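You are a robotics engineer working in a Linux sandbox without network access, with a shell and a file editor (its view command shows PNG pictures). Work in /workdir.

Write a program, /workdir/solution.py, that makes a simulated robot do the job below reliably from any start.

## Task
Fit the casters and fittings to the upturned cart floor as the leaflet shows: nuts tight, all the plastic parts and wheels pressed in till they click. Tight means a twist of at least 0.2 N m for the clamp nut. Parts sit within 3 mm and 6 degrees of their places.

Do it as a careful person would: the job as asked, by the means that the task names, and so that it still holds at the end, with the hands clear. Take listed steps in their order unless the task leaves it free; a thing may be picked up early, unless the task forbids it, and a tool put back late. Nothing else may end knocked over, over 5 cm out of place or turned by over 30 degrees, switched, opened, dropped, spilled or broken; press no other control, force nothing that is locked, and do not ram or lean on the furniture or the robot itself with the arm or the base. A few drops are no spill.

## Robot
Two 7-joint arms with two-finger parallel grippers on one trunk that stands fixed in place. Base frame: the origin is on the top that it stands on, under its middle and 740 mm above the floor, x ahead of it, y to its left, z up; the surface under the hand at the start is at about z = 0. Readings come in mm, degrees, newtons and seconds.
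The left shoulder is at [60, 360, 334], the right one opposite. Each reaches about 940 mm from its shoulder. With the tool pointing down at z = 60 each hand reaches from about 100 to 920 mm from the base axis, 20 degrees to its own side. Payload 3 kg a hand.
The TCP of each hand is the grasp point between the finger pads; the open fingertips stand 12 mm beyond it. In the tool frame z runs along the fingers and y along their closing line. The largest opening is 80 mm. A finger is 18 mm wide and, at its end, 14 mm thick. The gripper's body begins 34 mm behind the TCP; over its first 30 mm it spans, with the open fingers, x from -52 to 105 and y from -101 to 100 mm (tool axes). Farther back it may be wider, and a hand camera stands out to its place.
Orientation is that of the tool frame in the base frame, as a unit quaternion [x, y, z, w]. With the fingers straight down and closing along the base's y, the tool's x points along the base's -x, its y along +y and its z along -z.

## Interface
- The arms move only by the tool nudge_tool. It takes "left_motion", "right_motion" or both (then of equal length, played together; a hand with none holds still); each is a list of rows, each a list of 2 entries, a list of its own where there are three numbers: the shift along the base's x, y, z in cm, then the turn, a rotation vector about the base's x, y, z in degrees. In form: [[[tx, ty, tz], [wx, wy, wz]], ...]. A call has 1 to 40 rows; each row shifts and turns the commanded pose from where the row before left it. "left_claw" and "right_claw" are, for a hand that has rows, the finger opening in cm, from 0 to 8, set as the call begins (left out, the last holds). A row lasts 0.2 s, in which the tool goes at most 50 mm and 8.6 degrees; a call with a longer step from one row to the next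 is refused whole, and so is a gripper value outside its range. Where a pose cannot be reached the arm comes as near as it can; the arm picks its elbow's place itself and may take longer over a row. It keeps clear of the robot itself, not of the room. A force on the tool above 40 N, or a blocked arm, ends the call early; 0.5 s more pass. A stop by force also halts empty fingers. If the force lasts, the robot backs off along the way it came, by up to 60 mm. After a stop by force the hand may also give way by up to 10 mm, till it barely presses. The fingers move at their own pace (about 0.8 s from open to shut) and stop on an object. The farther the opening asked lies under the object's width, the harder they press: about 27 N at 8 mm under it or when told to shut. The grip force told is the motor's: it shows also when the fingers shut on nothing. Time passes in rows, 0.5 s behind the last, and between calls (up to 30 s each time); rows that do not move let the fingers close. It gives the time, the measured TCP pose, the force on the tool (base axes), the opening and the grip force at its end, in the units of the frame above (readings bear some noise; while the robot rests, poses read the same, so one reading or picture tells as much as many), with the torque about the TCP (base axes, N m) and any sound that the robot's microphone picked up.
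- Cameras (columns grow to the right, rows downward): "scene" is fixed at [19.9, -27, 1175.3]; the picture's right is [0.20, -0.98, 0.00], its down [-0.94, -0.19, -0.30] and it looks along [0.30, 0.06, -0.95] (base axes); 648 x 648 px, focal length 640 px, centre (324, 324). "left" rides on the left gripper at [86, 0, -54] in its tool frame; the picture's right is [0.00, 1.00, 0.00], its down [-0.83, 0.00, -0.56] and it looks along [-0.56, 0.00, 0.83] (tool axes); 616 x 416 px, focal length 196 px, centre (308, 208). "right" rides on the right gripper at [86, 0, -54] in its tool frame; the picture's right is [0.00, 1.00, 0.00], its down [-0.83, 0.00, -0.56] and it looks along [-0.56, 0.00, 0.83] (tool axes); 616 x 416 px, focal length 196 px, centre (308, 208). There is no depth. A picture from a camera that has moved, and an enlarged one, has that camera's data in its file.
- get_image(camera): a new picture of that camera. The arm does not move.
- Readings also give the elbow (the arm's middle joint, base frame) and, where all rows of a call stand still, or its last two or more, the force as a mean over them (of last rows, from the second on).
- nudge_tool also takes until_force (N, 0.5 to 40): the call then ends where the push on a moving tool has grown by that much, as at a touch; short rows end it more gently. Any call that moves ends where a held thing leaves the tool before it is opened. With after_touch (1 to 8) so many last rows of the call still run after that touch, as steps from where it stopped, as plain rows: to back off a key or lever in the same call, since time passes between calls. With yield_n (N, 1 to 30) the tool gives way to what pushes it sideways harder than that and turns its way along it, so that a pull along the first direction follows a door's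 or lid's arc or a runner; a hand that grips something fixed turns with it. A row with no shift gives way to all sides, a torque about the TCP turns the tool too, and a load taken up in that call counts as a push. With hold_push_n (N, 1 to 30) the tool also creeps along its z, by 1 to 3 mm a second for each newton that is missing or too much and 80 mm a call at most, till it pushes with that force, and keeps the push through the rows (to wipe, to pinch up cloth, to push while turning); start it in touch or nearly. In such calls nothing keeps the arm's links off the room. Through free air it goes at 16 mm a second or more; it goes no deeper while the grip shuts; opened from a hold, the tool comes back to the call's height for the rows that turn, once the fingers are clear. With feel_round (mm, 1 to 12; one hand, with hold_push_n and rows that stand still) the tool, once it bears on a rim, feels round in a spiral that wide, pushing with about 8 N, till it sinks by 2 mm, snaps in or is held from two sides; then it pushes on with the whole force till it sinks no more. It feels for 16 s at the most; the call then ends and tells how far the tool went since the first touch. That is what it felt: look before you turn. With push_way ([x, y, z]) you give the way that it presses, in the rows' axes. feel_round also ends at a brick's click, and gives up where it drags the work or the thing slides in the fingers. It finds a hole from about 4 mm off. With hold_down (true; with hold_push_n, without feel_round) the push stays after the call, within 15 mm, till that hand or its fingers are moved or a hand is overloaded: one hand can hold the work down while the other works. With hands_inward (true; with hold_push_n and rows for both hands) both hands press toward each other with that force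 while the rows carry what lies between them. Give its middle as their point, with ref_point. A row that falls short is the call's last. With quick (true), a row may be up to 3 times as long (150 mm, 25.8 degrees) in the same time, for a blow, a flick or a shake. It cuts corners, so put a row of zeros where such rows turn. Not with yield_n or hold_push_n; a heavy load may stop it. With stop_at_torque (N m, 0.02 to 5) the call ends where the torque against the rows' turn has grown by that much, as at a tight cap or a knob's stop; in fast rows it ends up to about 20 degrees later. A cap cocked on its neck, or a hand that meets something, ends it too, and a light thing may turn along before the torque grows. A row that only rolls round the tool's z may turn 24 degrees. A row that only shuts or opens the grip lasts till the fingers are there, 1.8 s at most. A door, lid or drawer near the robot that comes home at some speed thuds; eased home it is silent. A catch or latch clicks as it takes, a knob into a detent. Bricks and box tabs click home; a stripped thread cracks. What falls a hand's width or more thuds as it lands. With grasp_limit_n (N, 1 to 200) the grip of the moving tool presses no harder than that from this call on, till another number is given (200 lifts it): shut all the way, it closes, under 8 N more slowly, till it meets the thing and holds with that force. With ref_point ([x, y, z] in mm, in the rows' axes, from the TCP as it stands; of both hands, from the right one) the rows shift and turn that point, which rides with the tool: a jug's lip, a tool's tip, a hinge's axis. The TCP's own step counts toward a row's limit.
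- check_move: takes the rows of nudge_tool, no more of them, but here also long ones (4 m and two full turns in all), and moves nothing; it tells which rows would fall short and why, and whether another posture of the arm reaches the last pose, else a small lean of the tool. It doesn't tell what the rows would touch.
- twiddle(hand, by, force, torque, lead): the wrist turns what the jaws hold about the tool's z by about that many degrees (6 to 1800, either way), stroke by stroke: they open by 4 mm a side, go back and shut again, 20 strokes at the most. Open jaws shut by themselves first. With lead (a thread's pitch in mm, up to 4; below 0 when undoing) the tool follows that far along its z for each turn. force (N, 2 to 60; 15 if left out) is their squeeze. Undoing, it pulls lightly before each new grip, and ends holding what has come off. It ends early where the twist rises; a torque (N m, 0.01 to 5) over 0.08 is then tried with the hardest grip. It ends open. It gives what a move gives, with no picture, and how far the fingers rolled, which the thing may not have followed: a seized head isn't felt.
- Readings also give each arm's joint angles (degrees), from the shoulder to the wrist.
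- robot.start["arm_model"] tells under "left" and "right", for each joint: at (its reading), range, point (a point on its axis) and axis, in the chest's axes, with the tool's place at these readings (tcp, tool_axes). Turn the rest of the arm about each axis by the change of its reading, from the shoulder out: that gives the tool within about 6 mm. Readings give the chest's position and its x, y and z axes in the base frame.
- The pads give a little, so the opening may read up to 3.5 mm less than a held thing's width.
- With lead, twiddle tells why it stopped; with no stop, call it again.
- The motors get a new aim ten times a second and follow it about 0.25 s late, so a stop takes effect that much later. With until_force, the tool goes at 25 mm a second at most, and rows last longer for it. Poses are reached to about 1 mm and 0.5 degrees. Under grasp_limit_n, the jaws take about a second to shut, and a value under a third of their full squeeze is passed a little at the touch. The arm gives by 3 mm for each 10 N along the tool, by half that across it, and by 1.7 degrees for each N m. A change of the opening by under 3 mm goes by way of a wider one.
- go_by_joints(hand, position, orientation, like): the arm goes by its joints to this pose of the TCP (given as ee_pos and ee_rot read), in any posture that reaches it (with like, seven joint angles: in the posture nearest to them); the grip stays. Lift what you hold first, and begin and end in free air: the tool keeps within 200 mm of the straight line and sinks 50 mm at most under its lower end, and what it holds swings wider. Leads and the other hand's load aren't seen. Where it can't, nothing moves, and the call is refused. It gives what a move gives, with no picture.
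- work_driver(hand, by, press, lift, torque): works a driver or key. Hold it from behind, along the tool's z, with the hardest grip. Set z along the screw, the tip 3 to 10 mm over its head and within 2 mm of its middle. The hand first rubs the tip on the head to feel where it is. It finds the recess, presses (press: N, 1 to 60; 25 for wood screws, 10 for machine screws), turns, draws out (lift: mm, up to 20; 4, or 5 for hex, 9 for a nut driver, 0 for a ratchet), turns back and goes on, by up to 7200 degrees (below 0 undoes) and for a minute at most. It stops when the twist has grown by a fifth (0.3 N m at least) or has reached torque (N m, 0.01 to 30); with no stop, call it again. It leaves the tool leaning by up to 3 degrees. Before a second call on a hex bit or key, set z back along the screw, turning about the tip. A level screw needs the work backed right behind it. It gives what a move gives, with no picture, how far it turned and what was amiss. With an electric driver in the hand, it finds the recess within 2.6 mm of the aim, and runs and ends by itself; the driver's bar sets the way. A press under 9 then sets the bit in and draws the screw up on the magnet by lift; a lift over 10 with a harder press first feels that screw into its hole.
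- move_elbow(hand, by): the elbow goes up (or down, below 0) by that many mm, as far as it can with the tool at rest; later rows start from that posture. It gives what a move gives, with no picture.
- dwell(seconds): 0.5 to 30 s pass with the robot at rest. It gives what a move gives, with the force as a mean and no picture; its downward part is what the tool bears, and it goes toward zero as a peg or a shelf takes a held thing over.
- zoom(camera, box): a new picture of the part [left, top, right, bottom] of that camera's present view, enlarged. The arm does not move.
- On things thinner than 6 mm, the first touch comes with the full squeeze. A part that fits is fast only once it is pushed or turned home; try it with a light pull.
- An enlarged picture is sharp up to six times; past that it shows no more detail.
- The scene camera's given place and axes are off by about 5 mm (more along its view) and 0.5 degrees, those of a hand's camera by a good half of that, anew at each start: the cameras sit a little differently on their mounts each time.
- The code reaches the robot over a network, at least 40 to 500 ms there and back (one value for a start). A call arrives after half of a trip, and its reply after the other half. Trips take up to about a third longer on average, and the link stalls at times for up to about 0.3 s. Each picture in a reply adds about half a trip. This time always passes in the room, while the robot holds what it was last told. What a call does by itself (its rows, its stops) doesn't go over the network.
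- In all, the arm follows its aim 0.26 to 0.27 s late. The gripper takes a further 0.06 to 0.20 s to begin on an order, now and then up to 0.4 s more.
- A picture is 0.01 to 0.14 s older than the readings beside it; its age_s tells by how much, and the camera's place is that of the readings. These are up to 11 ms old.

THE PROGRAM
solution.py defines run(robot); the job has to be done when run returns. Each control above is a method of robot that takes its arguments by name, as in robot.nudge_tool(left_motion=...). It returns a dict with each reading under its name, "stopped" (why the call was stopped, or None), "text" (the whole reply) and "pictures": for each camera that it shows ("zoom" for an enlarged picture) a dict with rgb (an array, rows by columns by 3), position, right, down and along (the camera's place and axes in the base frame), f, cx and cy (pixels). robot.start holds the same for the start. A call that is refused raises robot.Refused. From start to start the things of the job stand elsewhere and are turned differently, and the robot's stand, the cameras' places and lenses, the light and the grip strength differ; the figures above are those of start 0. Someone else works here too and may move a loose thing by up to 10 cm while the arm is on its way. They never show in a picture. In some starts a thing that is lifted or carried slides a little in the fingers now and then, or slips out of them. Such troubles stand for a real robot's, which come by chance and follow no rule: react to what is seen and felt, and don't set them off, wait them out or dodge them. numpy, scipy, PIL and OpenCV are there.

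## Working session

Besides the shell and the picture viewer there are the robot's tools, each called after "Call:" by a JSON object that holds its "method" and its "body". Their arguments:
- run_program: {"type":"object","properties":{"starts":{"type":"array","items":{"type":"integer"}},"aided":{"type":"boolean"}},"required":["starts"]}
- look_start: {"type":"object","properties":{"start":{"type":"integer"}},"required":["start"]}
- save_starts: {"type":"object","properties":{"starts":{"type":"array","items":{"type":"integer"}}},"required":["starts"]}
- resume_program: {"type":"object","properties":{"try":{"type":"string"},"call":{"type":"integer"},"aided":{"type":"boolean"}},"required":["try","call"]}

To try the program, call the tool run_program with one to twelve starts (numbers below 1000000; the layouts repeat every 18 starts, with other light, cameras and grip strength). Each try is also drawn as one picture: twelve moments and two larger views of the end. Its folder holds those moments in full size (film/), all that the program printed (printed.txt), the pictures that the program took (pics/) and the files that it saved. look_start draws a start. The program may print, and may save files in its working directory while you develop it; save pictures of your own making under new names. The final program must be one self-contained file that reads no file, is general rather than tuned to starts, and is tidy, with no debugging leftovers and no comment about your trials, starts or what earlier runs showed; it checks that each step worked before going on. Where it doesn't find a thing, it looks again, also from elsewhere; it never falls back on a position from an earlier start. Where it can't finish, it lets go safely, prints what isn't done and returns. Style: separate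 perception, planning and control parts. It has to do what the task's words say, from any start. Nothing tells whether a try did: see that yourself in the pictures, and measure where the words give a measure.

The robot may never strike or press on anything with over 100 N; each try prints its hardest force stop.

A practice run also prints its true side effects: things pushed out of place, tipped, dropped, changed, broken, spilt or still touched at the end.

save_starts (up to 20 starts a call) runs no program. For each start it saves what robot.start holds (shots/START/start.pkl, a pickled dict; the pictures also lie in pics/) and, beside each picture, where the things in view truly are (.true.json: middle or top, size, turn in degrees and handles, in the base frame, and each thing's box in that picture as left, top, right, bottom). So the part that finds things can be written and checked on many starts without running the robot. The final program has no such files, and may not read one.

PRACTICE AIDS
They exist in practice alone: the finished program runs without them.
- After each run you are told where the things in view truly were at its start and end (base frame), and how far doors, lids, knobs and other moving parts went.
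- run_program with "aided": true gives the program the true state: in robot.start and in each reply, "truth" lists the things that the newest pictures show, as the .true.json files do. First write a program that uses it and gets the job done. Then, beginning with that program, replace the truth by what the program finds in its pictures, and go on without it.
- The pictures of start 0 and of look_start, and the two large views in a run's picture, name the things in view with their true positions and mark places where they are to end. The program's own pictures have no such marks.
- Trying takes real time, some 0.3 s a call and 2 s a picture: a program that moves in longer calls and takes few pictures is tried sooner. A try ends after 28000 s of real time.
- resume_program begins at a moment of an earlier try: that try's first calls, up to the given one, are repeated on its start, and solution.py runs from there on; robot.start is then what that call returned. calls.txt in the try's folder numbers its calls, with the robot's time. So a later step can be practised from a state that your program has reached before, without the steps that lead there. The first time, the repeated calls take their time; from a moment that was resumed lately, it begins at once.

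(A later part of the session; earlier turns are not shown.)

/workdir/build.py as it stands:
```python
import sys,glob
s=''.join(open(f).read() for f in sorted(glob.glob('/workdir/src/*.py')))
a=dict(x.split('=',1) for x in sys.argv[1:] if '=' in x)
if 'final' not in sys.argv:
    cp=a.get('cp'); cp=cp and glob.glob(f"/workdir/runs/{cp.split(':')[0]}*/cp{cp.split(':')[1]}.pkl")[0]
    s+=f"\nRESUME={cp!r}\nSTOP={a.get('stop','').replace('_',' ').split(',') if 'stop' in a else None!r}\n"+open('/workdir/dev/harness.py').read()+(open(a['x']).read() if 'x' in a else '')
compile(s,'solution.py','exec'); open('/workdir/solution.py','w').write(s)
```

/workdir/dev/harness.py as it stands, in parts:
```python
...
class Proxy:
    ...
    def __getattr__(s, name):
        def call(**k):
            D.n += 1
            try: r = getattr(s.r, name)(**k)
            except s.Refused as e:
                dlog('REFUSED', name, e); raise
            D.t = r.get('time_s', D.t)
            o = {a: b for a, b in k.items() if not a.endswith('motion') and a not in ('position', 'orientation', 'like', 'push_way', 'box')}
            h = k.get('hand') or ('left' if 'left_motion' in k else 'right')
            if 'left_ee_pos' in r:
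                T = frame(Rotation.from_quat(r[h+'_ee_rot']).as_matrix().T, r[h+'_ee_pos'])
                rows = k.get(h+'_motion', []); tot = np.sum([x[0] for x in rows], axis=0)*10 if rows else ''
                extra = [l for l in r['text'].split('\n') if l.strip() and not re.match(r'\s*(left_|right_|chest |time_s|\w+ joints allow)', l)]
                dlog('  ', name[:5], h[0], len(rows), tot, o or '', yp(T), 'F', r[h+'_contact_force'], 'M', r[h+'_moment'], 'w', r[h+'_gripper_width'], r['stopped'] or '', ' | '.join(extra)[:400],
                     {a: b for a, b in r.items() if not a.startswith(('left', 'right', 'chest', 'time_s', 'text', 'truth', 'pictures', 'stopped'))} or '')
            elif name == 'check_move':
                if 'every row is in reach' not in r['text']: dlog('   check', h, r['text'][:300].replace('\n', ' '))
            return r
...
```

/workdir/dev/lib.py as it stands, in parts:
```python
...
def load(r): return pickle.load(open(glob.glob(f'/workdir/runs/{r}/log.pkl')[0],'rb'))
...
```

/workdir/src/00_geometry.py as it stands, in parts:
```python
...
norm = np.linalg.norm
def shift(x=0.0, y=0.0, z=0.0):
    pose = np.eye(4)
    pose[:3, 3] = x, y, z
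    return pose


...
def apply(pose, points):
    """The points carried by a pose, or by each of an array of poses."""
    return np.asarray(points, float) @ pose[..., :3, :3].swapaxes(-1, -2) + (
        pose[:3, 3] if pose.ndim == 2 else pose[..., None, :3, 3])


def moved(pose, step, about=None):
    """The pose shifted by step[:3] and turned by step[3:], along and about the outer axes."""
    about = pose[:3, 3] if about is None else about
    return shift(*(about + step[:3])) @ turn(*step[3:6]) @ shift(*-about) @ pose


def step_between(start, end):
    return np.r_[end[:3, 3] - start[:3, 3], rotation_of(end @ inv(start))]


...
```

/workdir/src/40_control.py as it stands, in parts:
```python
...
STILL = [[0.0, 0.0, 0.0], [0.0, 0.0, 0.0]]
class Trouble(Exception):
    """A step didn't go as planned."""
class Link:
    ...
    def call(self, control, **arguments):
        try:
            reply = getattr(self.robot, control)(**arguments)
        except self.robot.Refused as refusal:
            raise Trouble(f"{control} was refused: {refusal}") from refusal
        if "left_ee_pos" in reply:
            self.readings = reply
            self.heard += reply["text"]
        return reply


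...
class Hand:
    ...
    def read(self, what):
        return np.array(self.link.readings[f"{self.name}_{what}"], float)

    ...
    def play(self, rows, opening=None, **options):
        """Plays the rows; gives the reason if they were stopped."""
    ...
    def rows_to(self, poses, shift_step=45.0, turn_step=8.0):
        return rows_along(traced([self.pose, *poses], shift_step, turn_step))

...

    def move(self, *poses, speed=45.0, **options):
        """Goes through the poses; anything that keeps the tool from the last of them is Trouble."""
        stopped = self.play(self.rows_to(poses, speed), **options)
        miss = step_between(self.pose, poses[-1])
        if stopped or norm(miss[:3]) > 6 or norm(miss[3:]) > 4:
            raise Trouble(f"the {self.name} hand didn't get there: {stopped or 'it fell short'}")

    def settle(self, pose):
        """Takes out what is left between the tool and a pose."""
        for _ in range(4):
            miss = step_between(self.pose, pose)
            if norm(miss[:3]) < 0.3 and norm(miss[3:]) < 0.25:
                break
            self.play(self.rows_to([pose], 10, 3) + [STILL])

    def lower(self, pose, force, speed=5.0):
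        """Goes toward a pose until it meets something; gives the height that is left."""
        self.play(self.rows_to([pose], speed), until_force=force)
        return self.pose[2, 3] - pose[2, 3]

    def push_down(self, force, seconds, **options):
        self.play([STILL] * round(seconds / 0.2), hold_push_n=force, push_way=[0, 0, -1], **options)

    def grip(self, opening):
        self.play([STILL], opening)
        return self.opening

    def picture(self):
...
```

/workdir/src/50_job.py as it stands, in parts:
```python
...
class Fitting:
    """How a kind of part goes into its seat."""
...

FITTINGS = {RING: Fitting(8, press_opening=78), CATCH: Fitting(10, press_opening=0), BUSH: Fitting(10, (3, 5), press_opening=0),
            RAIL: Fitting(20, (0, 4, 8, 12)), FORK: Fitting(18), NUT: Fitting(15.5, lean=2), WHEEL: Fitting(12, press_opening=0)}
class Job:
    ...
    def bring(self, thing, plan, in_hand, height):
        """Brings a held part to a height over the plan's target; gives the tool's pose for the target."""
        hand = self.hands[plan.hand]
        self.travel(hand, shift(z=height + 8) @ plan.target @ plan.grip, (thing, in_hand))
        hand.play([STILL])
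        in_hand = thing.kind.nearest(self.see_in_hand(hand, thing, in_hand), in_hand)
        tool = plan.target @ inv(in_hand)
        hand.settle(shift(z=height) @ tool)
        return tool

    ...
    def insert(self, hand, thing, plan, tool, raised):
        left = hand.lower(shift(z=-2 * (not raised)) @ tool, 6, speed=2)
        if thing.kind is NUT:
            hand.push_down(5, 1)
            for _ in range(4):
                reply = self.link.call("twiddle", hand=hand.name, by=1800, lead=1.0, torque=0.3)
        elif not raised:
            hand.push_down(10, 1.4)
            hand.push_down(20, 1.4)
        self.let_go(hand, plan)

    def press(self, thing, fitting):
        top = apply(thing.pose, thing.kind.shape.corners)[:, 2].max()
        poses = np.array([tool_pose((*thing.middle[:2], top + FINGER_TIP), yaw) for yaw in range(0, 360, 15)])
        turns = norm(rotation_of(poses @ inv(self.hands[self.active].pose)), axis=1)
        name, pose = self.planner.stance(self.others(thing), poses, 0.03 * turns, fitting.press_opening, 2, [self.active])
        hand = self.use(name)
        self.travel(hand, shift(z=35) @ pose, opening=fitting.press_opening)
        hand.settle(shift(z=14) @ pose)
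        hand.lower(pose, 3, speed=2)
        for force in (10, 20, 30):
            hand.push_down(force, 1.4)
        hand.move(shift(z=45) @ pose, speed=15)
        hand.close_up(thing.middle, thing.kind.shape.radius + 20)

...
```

```bash
cd /workdir && sed -n '76,84p' runs/011_start2/calls.txt; tail -n 22 runs/011_start16/log.txt | cut -c1-330 | grep -v '^ '; tail -5 runs/011_start16/calls.txt; grep nudge runs/011_start2/log.txt | cut -c1-120 | head -40
```

```text
76 162.0 s nudge_tool
77 163.3 s nudge_tool
78 165.9 s nudge_tool
79 168.2 s nudge_tool
80 170.6 s nudge_tool
81 172.8 s nudge_tool
82 174.3 s nudge_tool
<run_path>.Trouble: the right hand didn't get there: it fell short

[17 t38 r53] mounts [array([0., 0., 0., 0., 0., 0.]), array([0., 0., 0., 0., 0., 0.])]
13 12.9 s get_image
14 26.3 s check_move
15 32.6 s nudge_tool
16 32.8 s check_move
17 38.2 s nudge_tool
[1 t2 r1]    nudge l 4 [-35.3   0.   39. ] {'left_claw': 8, 'right_claw': 8} (469.8,443.4,289.2 y0.0 p0.0) F [0.1, 0.1, 
[2 t4 r3]    nudge l 6 [-89.8   6.6 -39.2] {'left_claw': 8, 'right_claw': 8} (379.4,450.4,252.1 y-0.1 p29.8) F [-0.3, -0
[5 t7 r7]    nudge l 7 [180.6  -0.4  37.9] {'left_claw': 8, 'right_claw': 8} (561.0,449.2,288.8 y-0.0 p30.3) F [-0.1, -0
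[8 t11 r11]    nudge l 10 [  -1.  -299.2    1.2] {'left_claw': 8, 'right_claw': 8} (560.6,150.6,287.9 y0.0 p29.8) F [0.5
[11 t15 r16]    nudge l 7 [-180.6   -0.6  -37.9] {'left_claw': 8, 'right_claw': 8} (377.5,148.4,252.9 y0.0 p30.3) F [0.0
[15 t35 r52]    nudge l 24 [-87.5 551.6  87.1] {'left_claw': 8.0} (291.6,701.9,338.8 y54.8 p-0.3) F [-1.2, 0.3, 0.0] M [
[17 t41 r57]    nudge r 24 [  35.19  611.35 -102.52] {'right_claw': 8.0} (413.6,120.4,147.2 y119.7 p30.3) F [-0.9, -1.2,
[18 t43 r58]    nudge r 2 [0. 0. 0.]  (413.4,120.5,147.6 y119.6 p30.1) F [0.4, -0.9, -0.1] M [-0.03, -0.03, 0.03] w 79.9
[21 t46 r61]    nudge r 8 [30.75  1.85 -0.42] {'right_claw': 8.0} (444.8,123.7,146.1 y59.8 p29.9) F [-0.3, -0.2, 0.7] M 
[22 t48 r62]    nudge r 2 [0. 0. 0.]  (444.7,123.6,146.1 y60.0 p30.0) F [0.3, -0.4, 0.2] M [-0.01, 0.01, 0.03] w 79.9  r
[25 t54 r68]    nudge r 24 [-18.83 -26.23   4.76] {'right_claw': 8.0} (425.5,96.7,150.7 y-39.9 p14.9) F [0.0, 0.2, 0.2] 
[26 t55 r69]    nudge r 2 [0. 0. 0.]  (425.5,96.7,150.6 y-39.8 p14.9) F [-0.3, -0.6, -0.2] M [0.0, 0.02, 0.01] w 79.9  r
[29 t58 r72]    nudge r 6 [-43.97  -1.7  -46.96] {'right_claw': 8.0} (382.2,96.2,103.9 y0.1 p14.8) F [0.0, 0.0, -0.6] M 
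[30 t60 r73]    nudge r 2 [0. 0. 0.]  (382.1,96.2,104.0 y-0.1 p14.8) F [-0.3, 0.0, 0.9] M [0.02, -0.04, 0.0] w 79.9  rig
[33 t67 r79]    nudge r 27 [ -92.1 -796.2  236. ] {'right_claw': 8.0} (288.8,-701.4,338.4 y-54.9 p0.1) F [-0.5, -0.8, -0
[35 t73 r84]    nudge l 24 [ 120.99 -633.67 -191.32] {'left_claw': 8.0} (412.4,66.0,147.2 y-119.9 p30.2) F [0.8, -0.5, 0
[36 t75 r86]    nudge l 2 [0. 0. 0.]  (412.4,66.1,147.1 y-119.9 p30.2) F [0.1, 0.1, -0.6] M [0.03, 0.0, 0.0] w 80.3  lef
[39 t78 r89]    nudge l 8 [31.75  1.93  0.08] {'left_claw': 8.0} (444.7,69.2,146.3 y-59.9 p29.8) F [0.0, -0.1, -0.1] M [
[40 t80 r90]    nudge l 2 [0. 0. 0.]  (444.8,69.2,146.4 y-60.1 p29.8) F [-0.5, -0.1, 0.8] M [0.0, -0.02, -0.01] w 80.3  
[43 t86 r96]    nudge l 24 [-18.93  23.8    4.46] {'left_claw': 8.0} (424.9,93.7,151.3 y40.0 p14.9) F [0.2, 0.6, -0.7] M
[44 t88 r97]    nudge l 2 [0. 0. 0.]  (424.8,93.5,151.2 y39.9 p15.0) F [0.6, 0.3, -0.5] M [0.03, 0.02, -0.01] w 80.3  le
[47 t91 r100]    nudge l 6 [-43.27   1.5  -47.56] {'left_claw': 8.0} (381.5,95.2,104.5 y0.0 p15.2) F [0.8, -0.4, 0.8] M 
[48 t92 r101]    nudge l 2 [0. 0. 0.]  (381.3,95.2,104.1 y0.2 p15.2) F [0.9, -0.2, -0.2] M [0.02, -0.03, 0.0] w 80.3  le
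[51 t128 r170]    nudge l 24 [ 138.61 -214.98  -18.7 ] {'left_claw': 8.0} (519.1,-120.1,84.3 y-120.4 p0.2) F [-0.1, -0.3
[52 t130 r170]    nudge l 1 [0. 0. 0.]  (519.1,-120.1,84.3 y-120.2 p0.1) F [-0.6, 0.6, 0.3] M [-0.04, -0.03, 0.02] w 80.
[55 t133 r174]    nudge l 1 [1.28 0.51 1.1 ] {'left_claw': 1.6} (520.1,-119.7,85.1 y-120.3 p-0.3) F [-0.5, -0.3, -0.2] M
[56 t135 r175]    nudge l 8 [  0.28   0.11 -35.1 ] {'until_force': 4} (521.8,-119.8,49.8 y-120.2 p-0.0) F [0.1, -0.1, -0
[57 t136 r176]    nudge l 2 [-1.42  0.21  0.2 ]  (519.8,-119.6,49.5 y-120.2 p0.2) F [0.2, -0.9, 0.3] M [-0.01, 0.01, -0.
[58 t138 r177]    nudge l 2 [0.58 0.01 0.5 ]  (520.0,-119.3,50.7 y-120.2 p0.2) F [0.7, -0.4, -0.3] M [0.0, 0.0, 0.03] w 
[59 t139 r178]    nudge l 2 [ 0.38 -0.29 -0.7 ]  (521.2,-119.3,50.6 y-120.3 p-0.3) F [-0.3, -0.3, -0.4] M [0.02, 0.01, 0
[60 t140 r179]    nudge l 2 [-0.82 -0.29 -0.6 ]  (519.9,-120.1,49.3 y-119.9 p0.0) F [-0.5, -0.5, -0.8] M [0.01, 0.01, 0.
[61 t142 r180]    nudge l 5 [  0.48   0.51 -23.9 ] {'until_force': 4} (520.6,-119.0,26.4 y-119.9 p0.0) F [0.4, 0.0, 0.7]
[62 t144 r181]    nudge l 2 [-0.22 -0.59 -1.  ]  (520.4,-120.3,25.4 y-120.4 p0.0) F [-0.3, -0.2, 0.8] M [-0.02, -0.01, 0
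[63 t145 r182]    nudge l 2 [-0.02  0.71 -0.  ]  (520.5,-119.0,24.4 y-120.4 p0.0) F [0.3, 1.1, 0.6] M [0.01, 0.0, 0.0] w
[64 t146 r183]    nudge l 2 [-0.12 -0.59  1.  ]  (520.5,-120.1,25.7 y-119.9 p0.0) F [-1.0, 0.5, -0.7] M [0.0, 0.01, -0.0
[65 t148 r184]    nudge l 2 [-0.12  0.51 -0.3 ]  (520.6,-118.9,25.7 y-119.9 p0.0) F [0.8, -0.2, 0.2] M [-0.02, -0.02, 0.
[66 t149 r185]    nudge l 1 [0. 0. 0.] {'left_claw': 0.0} (520.6,-118.9,25.7 y-119.9 p0.0) F [0.5, -0.5, -0.2] M [0.04, 
[67 t151 r187]    nudge l 4 [ 0.  0. 30.]  (521.2,-118.8,55.2 y-119.8 p0.0) F [-0.6, -0.2, -0.5] M [-0.01, -0.04, -0.01]
[69 t152 r190]    nudge l 1 [ 0.   0.  44.8]  (520.1,-120.0,98.4 y-119.8 p0.0) F [0.3, 0.2, -0.7] M [-0.04, 0.0, 0.01] w
[70 t155 r192]    nudge l 8 [-55.75 237.6    1.6 ]  (464.2,120.1,101.6 y-59.7 p0.1) F [0.2, 0.4, -0.3] M [0.01, 0.04, -0
```

```bash
cd /workdir && grep -E '^\[1[4-7] ' runs/011_start16/log.txt | cut -c1-330; cat > dev/exp2.py <<'E'

def experiment(job):
    hand = job.hands['left']
    for i in range(3): hand.play([STILL]*2)
    for i in range(3):
        hand.play([[[0,0,1.5],[0,0,0]]]*3); hand.play([STILL]*2)
        hand.play([[[0,0,-1.5],[0,0,0]]]*3); hand.play([STILL]*2)
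E
python build.py cp=011_start2:49 x=dev/exp2.py
```

```text
[15 t33 r48]    nudge l 24 [-90.4 548.8  92.3] {'left_claw': 8.0} (290.3,701.2,339.9 y55.0 p-0.2) F [0.6, 1.3, 0.1] M [-0.01, -0.03, 0.0] w 79.9  left joints allow a turn about the tool's z of: [260.0, -120.0] 
[17 t38 r53]    nudge r 24 [  36.48  515.65 -101.02] {'right_claw': 8.0} (413.8,30.3,150.6 y119.6 p30.1) F [-0.1, 0.2, -0.6] M [0.01, -0.02, -0.02] w 79.9  right joints allow a turn about the tool's z of: [160.0, -180.0] 
[17 t38 r53] ! look_at TROUBLE the right hand didn't get there: it fell short
[17 t38 r53] Traceback (most recent call last):
[17 t38 r53] mounts [array([0., 0., 0., 0., 0., 0.]), array([0., 0., 0., 0., 0., 0.])]
```

Call:
{"method": "resume_program", "body": {"try": "011_start2", "call": 82}}

```text
start 2: the program ran to its end; ended at 195 s after 15 calls; force stops 0; side effects: none; picture: runs/013_start2/film.png
truly, at the start (base frame, mm): axle rail middle [391.0, 520.0, 7.0], turned -90.0 degrees; axle rail middle [547.0, 497.0, 7.0], turned -109.0 degrees; caster fork middle [195.0, 193.0, 20.0], turned -102.0 degrees; caster fork middle [311.0, 266.0, 20.0], turned -75.0 degrees; caster fork middle [435.0, 293.0, 20.0], turned -44.0 degrees; caster fork middle [240.0, 428.0, 20.0], turned 106.0 degrees; canister ring middle [483.0, -98.0, 14.0], turned -91.0 degrees; door catch middle [370.0, -125.0, 13.0], turned -8.0 degrees; door catch middle [279.0, -424.0, 13.0], turned 81.0 degrees; pivot bush middle [453.0, -183.0, 12.0], turned 11.0 degrees; pivot bush middle [338.0, -404.0, 12.0], turned -143.0 degrees; clamp nut middle [158.0, -5.0, 11.0], turned 60.0 degrees; clamp nut middle [221.0, 131.0, 11.0], turned -58.0 degrees; clamp nut middle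 [359.0, -294.0, 11.0], turned 88.0 degrees; clamp nut middle [567.0, -212.0, 11.0], turned -2.0 degrees; small wheel middle [141.0, -150.0, 25.0], turned 10.0 degrees
truly, at the end (base frame, mm): axle rail middle [391.0, 520.0, 7.0], turned -90.0 degrees; axle rail middle [547.0, 497.0, 7.0], turned -109.0 degrees; caster fork middle [195.0, 193.0, 20.0], turned -102.0 degrees; caster fork middle [311.0, 266.0, 20.0], turned -75.0 degrees; caster fork middle [435.0, 293.0, 20.0], turned -44.0 degrees; caster fork middle [240.0, 428.0, 20.0], turned 106.0 degrees; canister ring middle [427.0, 96.0, 23.0], turned -32.0 degrees; door catch middle [370.0, -125.0, 13.0], turned -8.0 degrees; door catch middle [279.0, -424.0, 13.0], turned 81.0 degrees; pivot bush middle [453.0, -183.0, 12.0], turned 11.0 degrees; pivot bush middle [338.0, -404.0, 12.0], turned -143.0 degrees; clamp nut middle [158.0, -5.0, 11.0], turned 60.0 degrees; clamp nut middle [221.0, 131.0, 11.0], turned -58.0 degrees; clamp nut middle [359.0, -294.0, 11.0], turned 88.0 degrees; clamp nut middle [567.0, -212.0, 11.0], turned -2.0 degrees; small wheel middle [141.0, -150.0, 25.0], turned 10.0 degrees
fitted 0 calls 64 sim 195 real 72
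```

```bash
cd /workdir && cut -c1-110 runs/013_start2/log.txt
```

```text
[50 t176 r59]    nudge l 2 [0. 0. 0.]  (464.5,118.6,71.9 y-60.0 p-0.2) F [-0.7, -1.1, 0.2] M [-0.02, -0.03, 0.
[51 t177 r60]    nudge l 2 [0. 0. 0.]  (464.5,118.6,72.0 y-60.0 p-0.2) F [-0.4, 0.1, 0.3] M [0.01, -0.01, -0.0
[52 t178 r61]    nudge l 2 [0. 0. 0.]  (464.5,118.6,72.0 y-60.0 p-0.2) F [0.9, -0.7, 0.2] M [-0.05, 0.03, 0.03
[53 t180 r61]    nudge l 3 [ 0.  0. 45.]  (465.0,118.9,117.2 y-60.0 p-0.2) F [0.2, 0.4, -0.7] M [-0.02, 0.0, -
[54 t181 r62]    nudge l 2 [0. 0. 0.]  (465.1,118.6,117.1 y-60.0 p-0.2) F [0.5, 0.6, 0.2] M [0.02, -0.02, -0.0
[55 t182 r63]    nudge l 3 [  0.   0. -45.]  (464.7,117.1,71.3 y-60.0 p-0.1) F [0.4, -0.3, 0.5] M [0.0, -0.01,
[56 t184 r64]    nudge l 2 [0. 0. 0.]  (464.7,117.2,71.5 y-60.0 p-0.2) F [-0.2, 0.0, -0.6] M [0.03, -0.02, 0.0
[57 t185 r65]    nudge l 3 [ 0.  0. 45.]  (464.2,118.2,116.5 y-60.0 p-0.2) F [0.0, 0.0, 0.4] M [-0.01, 0.01, -
[58 t186 r66]    nudge l 2 [0. 0. 0.]  (464.2,117.9,116.3 y-60.0 p-0.2) F [-0.3, -0.2, 0.5] M [-0.03, 0.0, -0.
[59 t188 r67]    nudge l 3 [  0.   0. -45.]  (464.3,118.0,71.6 y-60.0 p-0.1) F [-0.4, 0.2, -0.4] M [-0.02, 0.0
[60 t189 r67]    nudge l 2 [0. 0. 0.]  (464.3,118.1,71.8 y-60.0 p-0.2) F [-0.5, 0.1, 0.4] M [0.01, 0.0, 0.03] 
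[61 t191 r68]    nudge l 3 [ 0.  0. 45.]  (465.2,117.6,117.5 y-60.0 p-0.2) F [0.4, -0.4, -0.6] M [0.0, -0.03, 
[62 t192 r69]    nudge l 2 [0. 0. 0.]  (465.1,117.4,117.3 y-60.0 p-0.2) F [-1.0, -0.1, -0.4] M [-0.01, 0.0, 0.
[63 t194 r71]    nudge l 3 [  0.   0. -45.]  (464.1,116.9,72.5 y-60.0 p-0.1) F [0.6, -0.6, 0.3] M [0.01, 0.0, 
[64 t195 r72]    nudge l 2 [0. 0. 0.]  (464.2,117.0,72.7 y-60.0 p-0.2) F [-0.8, 0.0, 1.1] M [0.0, -0.01, -0.02
[64 t195 r72] mounts [array([ 1.34, -1.23,  1.56,  0.05, -0.06, -0.03]), array([ 0.97,  0.59, -4.12,  0.13,  0
```

```bash
cd /workdir
python - <<'E'
import re
p='/workdir/src/40_control.py'; s=open(p).read()
a=s.index('    def move(self'); b=s.index('    def lower(self')
s=s[:a]+'''    def move(self, *poses, speed=45.0, **options):
        """Goes through the poses; anything that keeps the tool from the last of them is Trouble."""
        for way in (poses, poses[-1:]):
            stopped = self.play(self.rows_to(way, speed), **options)
            miss = step_between(self.pose, poses[-1])
            if stopped or norm(miss[:3]) > 20:
                break
            if norm(miss[:3]) < 5 and norm(miss[3:]) < 3:
                return
        raise Trouble(f"the {self.name} hand didn't get there: {stopped or 'it fell short'}")

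    def settle(self, pose, point=(0, 0, 0), tolerance=0.7):
        """Brings a point of the tool's frame to where a pose puts it.

        The arm moves in steps of about a millimetre; a short lift and return takes out a part of a step by chance.
        """
        for _ in range(7):
            twist = step_between(self.pose, pose)[3:]
            twist[np.abs(twist) < 0.5] = 0
            miss = apply(pose, point) - apply(moved(self.pose, np.r_[0, 0, 0, twist]), point)
            if norm(miss[:2]) < tolerance and abs(miss[2]) < 1.2 and not twist.any():
                break
            step = np.r_[np.round(miss / 1.1), twist]
            lift = shift(z=0 if step.any() else 3)
            self.play(self.rows_to([lift @ self.pose, moved(self.pose, step)], 2, 3))

'''+s[b:]
s=s.replace('''            self.heard += reply["text"]''','''            self.heard += reply.get("heard") or ""''')
open(p,'w').write(s)
p='/workdir/src/50_job.py'; s=open(p).read()
s=s.replace("hand.settle(shift(z=height) @ tool)","hand.settle(shift(z=height) @ tool, in_hand[:3, 3], 0.5)")
s=s.replace("RING: Fitting(8, press_opening=78)","RING: Fitting(8)")
s=s.replace('''            hand.push_down(10, 1.4)
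            hand.push_down(20, 1.4)
''','''            if "snap" not in self.link.heard and "click" not in self.link.heard:
                hand.lower(shift(z=-10) @ tool, 20, speed=1)
''')
s=s.replace('''        left = hand.lower(shift(z=-2 * (not raised)) @ tool, 6, speed=2)''','''        self.link.heard = ""
        left = hand.lower(shift(z=-2 * (not raised)) @ tool, 6, speed=2)''')
s=s.replace('''        for force in (10, 20, 30):
            hand.push_down(force, 1.4)
''','''        hand.lower(shift(z=-10) @ pose, 25, speed=1)
''')
open(p,'w').write(s)
p='/workdir/dev/harness.py'; s=open(p).read()
s=s.replace(r"""not re.match(r'\s*(left_|right_|chest |time_s|\w+ joints allow)', l)]""", r"""not re.match(r'\s*(left_|right_|chest |time_s|heard|(left|right) joints allow)', l) and l != r['stopped']]""")
s=s.replace("r['stopped'] or '', ' | '","('TOUCH' + r['stopped'][14:18] if 'as much as was asked' in r['stopped'] else r['stopped']) if r['stopped'] else '', ' | '")
open(p,'w').write(s)
E
grep -n "joints allow" dev/harness.py | cut -c1-200; python - <<'E'
import pickle
c=pickle.load(open('/workdir/runs/011_start2/cp49.pkl','rb'))
print(repr(c['readings']['text'])); print(c['readings'].keys())
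E
```

```text
45:                extra = [l for l in r['text'].split('\n') if l.strip() and not re.match(r'\s*(left_|right_|chest |time_s|heard|(left|right) joints allow)', l) and l != r['stopped']]
"time_s: 92.0\nleft_ee_pos: [381.3, 95.2, 104.1]\nleft_ee_rot: [-0.002, 0.991, 0.0, -0.132]\nleft_contact_force: [0.9, -0.2, -0.2]\nleft_mean force: [0.02, 0.09, 0.06]\nleft_moment: [0.02, -0.03, 0.0]\nleft_gripper_width: 80.3\nleft_gripper_force: 0.0\nleft_joint angles: [18.4, 9.6, 18.2, 144.8, 9.8, 38.7, 28.6]\nleft_elbow: [175.6, 296.9, 634.2]\nright_ee_pos: [289.8, -701.3, 338.5]\nright_ee_rot: [0.461, 0.887, 0.004, 0.0]\nright_contact_force: [0.4, -0.2, -0.7]\nright_mean force: [0.22, 0.04, 0.13]\nright_moment: [-0.01, 0.04, -0.01]\nright_gripper_width: 79.9\nright_gripper_force: 0.0\nright_joint angles: [-14.3, -30.7, -38.1, 141.7, -19.9, 64.9, 15.3]\nright_elbow: [-54.7, -380.1, 638.5]\nleft joints allow a turn about the tool's z of: [280.0, -90.0]\nchest position: [0.3, -0.2, 334.1]\nchest axes: [[1.0, 0.0, 0.0], [0.0, 1.0, 0.0], [0.0, 0.0, 1.0]]"
dict_keys(['stopped', 'text', 'time_s', 'left_ee_pos', 'left_ee_rot', 'left_contact_force', 'left_mean force', 'left_moment', 'left_gripper_width', 'left_gripper_force', 'left_joint angles', 'left_elbow', 'right_ee_pos', 'right_ee_rot', 'right_contact_force', 'right_mean force', 'right_moment', 'right_gripper_width', 'right_gripper_force', 'right_joint angles', 'right_elbow', "left joints allow a turn about the tool's z of", 'chest position', 'chest axes', 'pictures'])
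```

```bash
cd /workdir && sed -i "s/'left', 'right', 'chest', 'time_s', 'text', 'truth', 'pictures', 'stopped'/'left', 'right', 'chest', 'time_s', 'text', 'truth', 'pictures', 'stopped'/" dev/harness.py && python build.py cp=011_start2:49
```

```text
(no output)
```

Call:
{"method": "resume_program", "body": {"try": "011_start2", "call": 49}}

```text
start 2: the program ran to its end; ended at 207 s after 64 calls; force stops 0; side effects: none; picture: runs/014_start2/film.png
truly, at the start (base frame, mm): axle rail middle [391.0, 520.0, 7.0], turned -90.0 degrees; axle rail middle [547.0, 497.0, 7.0], turned -109.0 degrees; caster fork middle [195.0, 193.0, 20.0], turned -102.0 degrees; caster fork middle [311.0, 266.0, 20.0], turned -75.0 degrees; caster fork middle [435.0, 293.0, 20.0], turned -44.0 degrees; caster fork middle [240.0, 428.0, 20.0], turned 106.0 degrees; canister ring middle [483.0, -98.0, 14.0], turned -91.0 degrees; door catch middle [370.0, -125.0, 13.0], turned -8.0 degrees; door catch middle [279.0, -424.0, 13.0], turned 81.0 degrees; pivot bush middle [453.0, -183.0, 12.0], turned 11.0 degrees; pivot bush middle [338.0, -404.0, 12.0], turned -143.0 degrees; clamp nut middle [158.0, -5.0, 11.0], turned 60.0 degrees; clamp nut middle [221.0, 131.0, 11.0], turned -58.0 degrees; clamp nut middle [359.0, -294.0, 11.0], turned 88.0 degrees; clamp nut middle [567.0, -212.0, 11.0], turned -2.0 degrees; small wheel middle [141.0, -150.0, 25.0], turned 10.0 degrees
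truly, at the end (base frame, mm): axle rail middle [391.0, 520.0, 7.0], turned -90.0 degrees; axle rail middle [547.0, 497.0, 7.0], turned -109.0 degrees; caster fork middle [195.0, 193.0, 20.0], turned -102.0 degrees; caster fork middle [311.0, 266.0, 20.0], turned -75.0 degrees; caster fork middle [435.0, 293.0, 20.0], turned -44.0 degrees; caster fork middle [240.0, 428.0, 20.0], turned 106.0 degrees; canister ring middle [427.0, 96.0, 23.0], turned -31.0 degrees; door catch middle [309.0, 132.0, 20.0], turned -90.0 degrees; door catch middle [279.0, -424.0, 13.0], turned 81.0 degrees; pivot bush middle [453.0, -183.0, 12.0], turned 11.0 degrees; pivot bush middle [338.0, -404.0, 12.0], turned -143.0 degrees; clamp nut middle [158.0, -5.0, 11.0], turned 60.0 degrees; clamp nut middle [221.0, 131.0, 11.0], turned -58.0 degrees; clamp nut middle [359.0, -294.0, 11.0], turned 88.0 degrees; clamp nut middle [567.0, -212.0, 11.0], turned -2.0 degrees; small wheel middle [141.0, -150.0, 25.0], turned 10.0 degrees
Traceback (most recent call last):
  File "solution.py", line 1759, in run
    try: (globals().get('experiment') or Job.work)(job)
         ~~~~~~~~~~~~~~~~~~~~~~~~~~~~~~~~~~~~~~~~~^^^^^
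  File "solution.py", line 1662, in work
    self.advance(kind, self.floor @ seat)
    ~~~~~~~~~~~~^^^^^^^^^^^^^^^^^^^^^^^^^
  File "solution.py", line 1740, in _adv
    return _advance(s, kind, seat)
  File "solution.py", line 1646, in advance
    return self.fit(thing, plan, seat) if final else self.set_aside(thing, plan)
           ~~~~~~~~^^^^^^^^^^^^^^^^^^^
  File "solution.py", line 1693, in g
    try: r = f(*a, **k)
             ~^^^^^^^^^
  File "solution.py", line 1596, in fit
    in_hand = self.pick(thing, plan)
  File "solution.py", line 1693, in g
    try: r = f(*a, **k)
             ~^^^^^^^^^
  File "solution.py", line 1530, in pick
    self.travel(hand, shift(z=HOVER) @ thing.pose @ plan.grip, opening=80)
    ~~~~~~~~~~~^^^^^^^^^^^^^^^^^^^^^^^^^^^^^^^^^^^^^^^^^^^^^^^^^^^^^^^^^^^
  File "solution.py", line 1424, in travel
    raise Trouble(f"the {hand.name} hand finds no way")
<run_path>.Trouble: the left hand finds no way
fitted 2 calls 113 sim 207 real 103
```

```bash
cd /workdir && cat > L <<'E'
#!/bin/bash
# L run from to
awk -v a=${2:-0} -v b=${3:-999999} '{n=substr($1,2)+0; if ($1 ~ /^\[/ && n>=a && n<=b) print}' /workdir/runs/$1*/log.txt | grep -v '   view' | sed -E "s/ r[0-9]+\]/]/; s/ +/ /g; s/'//g; s/(left|right)_claw/claw/; s/until_force/uf/; s/nudge //" | cut -c1-${W:-190}
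E
chmod +x L; ./L 014 50
```

```text
[51 t100] l 24 [ 138.61 -214.98 -18.7 ] {claw: 8.0} (519.2,-120.4,83.7 y-120.3 p0.2) F [-0.4, -0.6, -0.6] M [0.02, -0.03, 0.01] w 80.3 
[52 t102] l 1 [0. 0. 0.] (519.3,-120.1,83.8 y-120.2 p0.1) F [0.3, 0.8, -0.3] M [-0.01, -0.01, 0.01] w 80.3 
[53 t102] = near ring q0.72 ring@[483.2 -98. 14. ]L0 was [482.7 -98.2 14. ]
[55 t104] l 1 [1.12 0.54 1.6 ] {claw: 1.6} (520.3,-119.7,86.0 y-120.3 p0.0) F [-0.4, -0.1, -0.1] M [-0.02, 0.01, -0.01] w 15.6 
[56 t107] l 8 [ 0.12 0.14 -36. ] {uf: 4} (521.1,-119.6,49.9 y-120.3 p-0.2) F [0.7, 0.1, 0.5] M [0.02, 0.01, 0.02] w 15.6 
[56 t107] > settle (520.4,-119.6,50.0 y-120.1 p0.0)
[57 t109] l 5 [ -0.68 0.04 -24.5 ] {uf: 4} (521.2,-119.5,25.2 y-120.3 p-0.2) F [0.1, 0.3, 1.1] M [-0.02, 0.0, 0.02] w 15.6 
[57 t109] > settle (520.4,-119.6,25.4 y-120.1 p0.0)
[58 t110] l 2 [-1. 0. 0.] (520.4,-119.4,25.2 y-120.3 p-0.2) F [0.1, -0.2, -0.2] M [0.0, -0.02, 0.0] w 15.6 
[59 t112] l 1 [0. 0. 0.] {claw: 0.0} (520.5,-119.4,25.2 y-120.3 p-0.4) F [0.4, -0.3, 0.2] M [-0.02, -0.08, 0.0] w 4.4 
[60 t113] l 4 [ 0. 0. 30.] (520.4,-119.4,55.7 y-120.3 p-0.2) F [-0.2, -0.3, -0.7] M [0.01, -0.06, -0.03] w 4.4 
[60 t113] > bring ring@[483.2 -98. 14. ]L0,<left c13 w4 p6.0,6.0 o0 to(464.4,117.6,34.4 y-59.8 p0.0)>,(-0.0,-43.0,25.4 y-120.0 p-0.0),11.00
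[62 t115] l 1 [ 0. 0. 44.3] (519.3,-118.9,98.0 y-120.3 p-0.2) F [-0.3, -0.9, -0.4] M [-0.03, -0.03, 0.01] w 4.4 
[63 t117] l 8 [-54.95 236.5 2. ] (465.4,119.1,100.4 y-59.3 p0.0) F [0.6, 0.1, -0.9] M [-0.04, 0.01, 0.0] w 4.4 
[64 t119] l 2 [ -1.05 -1.5 -47. ] (463.9,115.3,53.1 y-60.0 p0.1) F [-0.5, 0.2, -1.1] M [0.0, -0.04, -0.03] w 4.4 
[65 t120] l 1 [0. 0. 0.] (463.7,115.5,53.0 y-60.0 p0.2) F [-0.4, -0.1, -0.4] M [0.02, 0.0, -0.01] w 4.4 
[66 t120] = in_hand ring q0.72 [-0.25 0.16 -0.14 -0.02 0.38 -0.1 ]
[66 t120] > settle (464.1,117.8,45.2 y-59.8 p-0.4),[ -0.16 -42.84 25.26],0.50
[67 t122] l 5 [ 0. 2. -7.] (464.0,117.6,46.3 y-60.0 p0.3) F [0.2, 0.6, -0.7] M [0.02, -0.02, -0.01] w 4.4 
[68 t124] l 2 [ 0. 0. -1.] (464.0,117.5,46.4 y-60.0 p-0.3) F [-0.5, 0.3, -0.4] M [0.01, -0.05, 0.02] w 4.4 
[69 t125] l 2 [ 0. 0. -1.] (463.8,117.3,45.2 y-60.0 p-0.3) F [0.1, -0.8, -0.2] M [-0.01, -0.01, -0.02] w 4.4 
[70 t127] l 4 [0. 0. 0.] (464.1,116.8,45.6 y-60.0 p-0.3) F [0.6, -0.3, -1.2] M [0.01, 0.0, 0.03] w 4.4 
[71 t128] l 2 [0. 1. 0.] (463.5,118.7,45.4 y-60.0 p-0.3) F [0.7, 0.6, -1.5] M [0.02, -0.03, 0.0] w 4.4 
[72 t129] l 2 [ 1. -1. 0.] (464.5,117.4,44.8 y-60.0 p-0.3) F [-0.3, -0.6, -0.7] M [0.02, -0.03, 0.0] w 4.4 
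[72 t129] > insert left,ring@[483.2 -98. 14. ]L0,<left c13 w4 p6.0,6.0 o0 to(464.4,117.6,34.4 y-59.8 p0.0)>,(464.1,117.8,34.2 y-59.8 p-0.4),0.00
[73 t132] l 7 [ -0.44 0.4 -12.55] {uf: 6} (464.0,117.1,34.4 y-60.0 p-0.3) F [0.3, 0.1, 0.3] M [0.0, -0.03, 0.04] w 4.4 TOUCH 7 ( {heard: snap}
[74 t133] l 1 [0. 0. 0.] {claw: 1.6} (464.0,118.1,34.4 y-60.0 p-0.3) F [0.3, 0.3, 0.5] M [-0.03, -0.01, 0.04] w 16.1 
[75 t135] l 4 [ 0. 0. 45.] (463.4,118.5,80.3 y-60.0 p-0.3) F [0.2, -0.2, 0.2] M [-0.03, -0.01, -0.02] w 16.1 
[75 t135] CP door catch [308.97 131.65 7. ]
[75 t135] > fit door catch@[ 370.4 -124.8 12.3]L0,<right c9 w38 p6.0,6.0 o0 to(309.0,131.7,32.9 y0.2 p0.0)>,(309.0,131.7,7.0 y90.2 p180.0)
[75 t135] > pick door catch@[ 370.4 -124.8 12.3]L0,<right c9 w38 p6.0,6.0 o0 to(309.0,131.7,32.9 y0.2 p0.0)>
[77 t142] l 24 [-173.4 581.5 259.7] {claw: 8.0} (291.7,699.6,339.5 y55.0 p-0.2) F [-1.2, 0.3, 0.3] M [0.03, -0.02, 0.03] w 80.0 
[79 t149] r 24 [ 80.81 576.61 -252.5 ] {claw: 8.0} (369.6,-124.3,85.5 y85.1 p0.2) F [0.2, 0.5, 0.8] M [0.01, 0.02, 0.01] w 79.9 
[80 t150] r 1 [0. 0. 0.] (369.6,-124.3,85.5 y84.9 p0.1) F [0.6, 0.4, 1.2] M [-0.01, -0.02, 0.0] w 79.9 
[81 t150] = near door catch q0.68 door catch@[ 370.2 -125.8 12.3]L0 was [ 370.4 -124.8 12.3]
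[83 t153] r 1 [ 0.61 -1.5 0.4 ] {claw: 5.0} (370.4,-125.9,85.4 y82.5 p0.1) F [-0.1, 0.8, 0.2] M [-0.01, -0.04, 0.0] w 49.9 
[84 t156] r 8 [ -0.19 0.1 -38.7 ] {uf: 4} (370.2,-126.5,47.7 y82.0 p0.1) F [-0.7, 0.5, -0.3] M [-0.02, 0.01, 0.0] w 49.9 
[84 t156] > settle (370.2,-125.8,46.7 y82.1 p0.0)
[85 t157] r 2 [ 0. 1. -1.] (369.8,-125.3,47.0 y82.0 p0.1) F [-0.1, 0.0, -0.6] M [0.02, -0.01, -0.01] w 49.9 
[86 t159] r 5 [ 0.41 -0.5 -21.1 ] {uf: 4} (371.4,-125.8,25.4 y82.0 p-0.3) F [-0.4, -0.1, 0.9] M [-0.01, -0.03, -0.02] w 49.9 
[86 t159] > settle (370.2,-125.8,25.9 y82.1 p0.0)
[87 t160] r 2 [-1. 0. 0.] (370.7,-125.8,26.2 y82.0 p-0.3) F [0.0, 0.5, -0.5] M [0.02, 0.03, 0.0] w 49.9 
[88 t162] r 1 [0. 0. 0.] {claw: 0.0} (370.8,-125.7,26.1 y82.0 p-0.3) F [-0.1, -0.2, 0.1] M [-0.03, 0.0, 0.0] w 37.4 
[89 t163] r 3 [ 0. 0. 30.] (369.9,-125.2,57.1 y82.0 p-0.3) F [0.4, -0.1, 0.6] M [0.02, -0.01, 0.0] w 37.4 
[89 t163] > bring door catch@[ 370.2 -125.8 12.3]L0,<right c9 w38 p6.0,6.0 o0 to(309.0,131.7,32.9 y0.2 p0.0)>,(0.0,-0.0,25.9 y-90.0 p-0.0),13.00
[91 t165] r 1 [ 0. 0. 27.9] (370.1,-125.4,85.2 y81.9 p-0.4) F [0.7, -0.6, 0.5] M [0.01, -0.02, 0.01] w 37.4 
[92 t168] r 12 [-61.13 257.05 -0.2 ] (309.6,131.2,84.2 y0.3 p0.0) F [-0.1, -0.5, 0.1] M [0.01, -0.03, 0.01] w 37.4 
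[93 t170] r 1 [ -0.63 0.45 -30.3 ] (308.1,131.3,55.3 y-0.1 p0.0) F [0.0, -0.2, -0.4] M [-0.01, -0.02, 0.0] w 37.4 
[94 t170] r 1 [0. 0. 0.] (308.1,131.4,55.0 y-0.1 p0.0) F [0.0, -0.2, -0.1] M [0.0, -0.01, 0.0] w 37.4 
[95 t170] = in_hand door catch q0.72 [-0.37 -0.01 -0.2 0.01 -0.37 -0.02]
[95 t170] > settle (308.7,131.7,45.7 y0.1 p0.4),[-0.45 -0.01 25.7 ],0.50
[96 t173] r 5 [ 0. 0. -8.] (308.4,131.2,45.2 y-0.1 p0.0) F [-0.7, 0.7, -1.0] M [0.02, 0.01, 0.03] w 37.4 
[96 t173] > insert right,door catch@[ 370.2 -125.8 12.3]L0,<right c9 w38 p6.0,6.0 o0 to(309.0,131.7,32.9 y0.2 p0.0)>,(308.7,131.7,32.7 y0.1 p0.4),0.00
[97 t176] r 8 [ 0.29 0.46 -14.5 ] {uf: 6} (308.9,132.0,33.2 y-0.1 p0.1) F [1.3, 0.0, -2.7] M [0.07, -0.18, -0.04] w 37.4 TOUCH 8 ( {heard: snap}
[98 t177] r 1 [0. 0. 0.] {claw: 5.0} (307.9,132.0,34.3 y-0.1 p0.6) F [-0.1, -0.9, -0.5] M [0.01, 0.01, 0.02] w 50.3 
[99 t179] r 3 [ 0. 0. 45.] (307.9,131.7,79.0 y-0.1 p0.6) F [0.6, -0.6, 0.6] M [0.02, 0.0, 0.0] w 50.3 
[99 t179] > press door catch@[309. 131.7 19.4]L0,.
[101 t181] r 1 [ 1.07 -0.05 0.1 ] {claw: 0.0} (309.5,131.7,78.6 y0.3 p-0.2) F [0.8, -0.4, -0.2] M [0.01, 0.03, 0.02] w 0.0 
[101 t181] > settle (309.0,131.7,58.1 y0.0 p-0.0)
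[102 t184] r 11 [ 0. 0. -19.] (310.3,132.4,59.0 y0.3 p-0.2) F [0.4, 0.1, 0.1] M [0.03, 0.0, -0.01] w 0.0 
[103 t185] r 2 [-1. -1. -1.] (308.6,132.2,58.2 y0.3 p-0.2) F [-1.0, 0.5, -0.7] M [0.0, 0.01, -0.01] w 0.0 
[104 t188] r 8 [ 0.37 -0.55 -14.1 ] {uf: 3} (308.7,130.2,44.6 y-0.1 p0.3) F [-0.3, -0.3, 0.3] M [0.05, 0.02, 0.01] w 0.0 TOUCH 8 ( 
[105 t191] r 11 [ 0.27 1.45 -10.5 ] {uf: 25} (308.6,130.5,44.6 y-0.2 p0.2) F [0.2, 0.7, 1.6] M [-0.03, 0.0, 0.0] w 0.0 TOUCH 9 ( 
[106 t192] r 3 [ 0.37 1.15 44.5 ] (307.5,132.4,89.4 y0.3 p-0.3) F [-0.1, 0.5, 0.1] M [-0.02, -0.01, -0.02] w 0.0 
[107 t192] CP door catch [309.18 59.65 7. ]
[107 t192] > fit door catch@[ 278.9 -424.3 12.4]L0,<left c24 w38 p6.0,6.0 o0 to(310.8,59.7,33.7 y0.2 p10.0)>,(309.2,59.7,7.0 y90.2 p180.0)
[107 t192] > pick door catch@[ 278.9 -424.3 12.4]L0,<left c24 w38 p6.0,6.0 o0 to(310.8,59.7,33.7 y0.2 p10.0)>
[109 t202] r 36 [ -17.5 -832.4 250.6] {claw: 8.0} (292.5,-700.0,339.1 y-55.3 p0.2) F [-0.5, 0.0, 0.2] M [0.0, 0.01, 0.0] w 79.7 
[109 t202] > ease left,.,.
[110 t203] l 1 [0. 0. 0.] (291.8,699.6,339.3 y54.9 p-0.2) F [-0.7, 0.0, 0.3] M [-0.02, -0.02, -0.02] w 80.0 
[111 t205] go_by l 0 {hand: left} (291.7,699.6,339.6 y54.8 p-0.3) F [0.4, 0.4, -0.2] M [-0.01, 0.01, 0.0] w 80.0 
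[111 t205] > ease left,.,.
[112 t206] l 1 [0. 0. 0.] (291.7,699.6,339.6 y54.8 p-0.3) F [0.6, 0.0, 0.9] M [0.01, 0.01, 0.04] w 80.0 
[113 t207] go_by l 0 {hand: left} (291.7,699.6,339.6 y54.8 p-0.3) F [-0.1, 0.3, 0.0] M [-0.01, -0.01, 0.04] w 80.0 
[113 t207] ! pick TROUBLE the left hand finds no way
[113 t207] ! fit TROUBLE the left hand finds no way
[113 t207] Traceback (most recent call last):
[113 t207] mounts [array([ 1.34, -1.23, 1.56, 0.05, -0.06, -0.03]), array([ 0.97, 0.59, -4.12, 0.13, 0.06, 0.15])]
```

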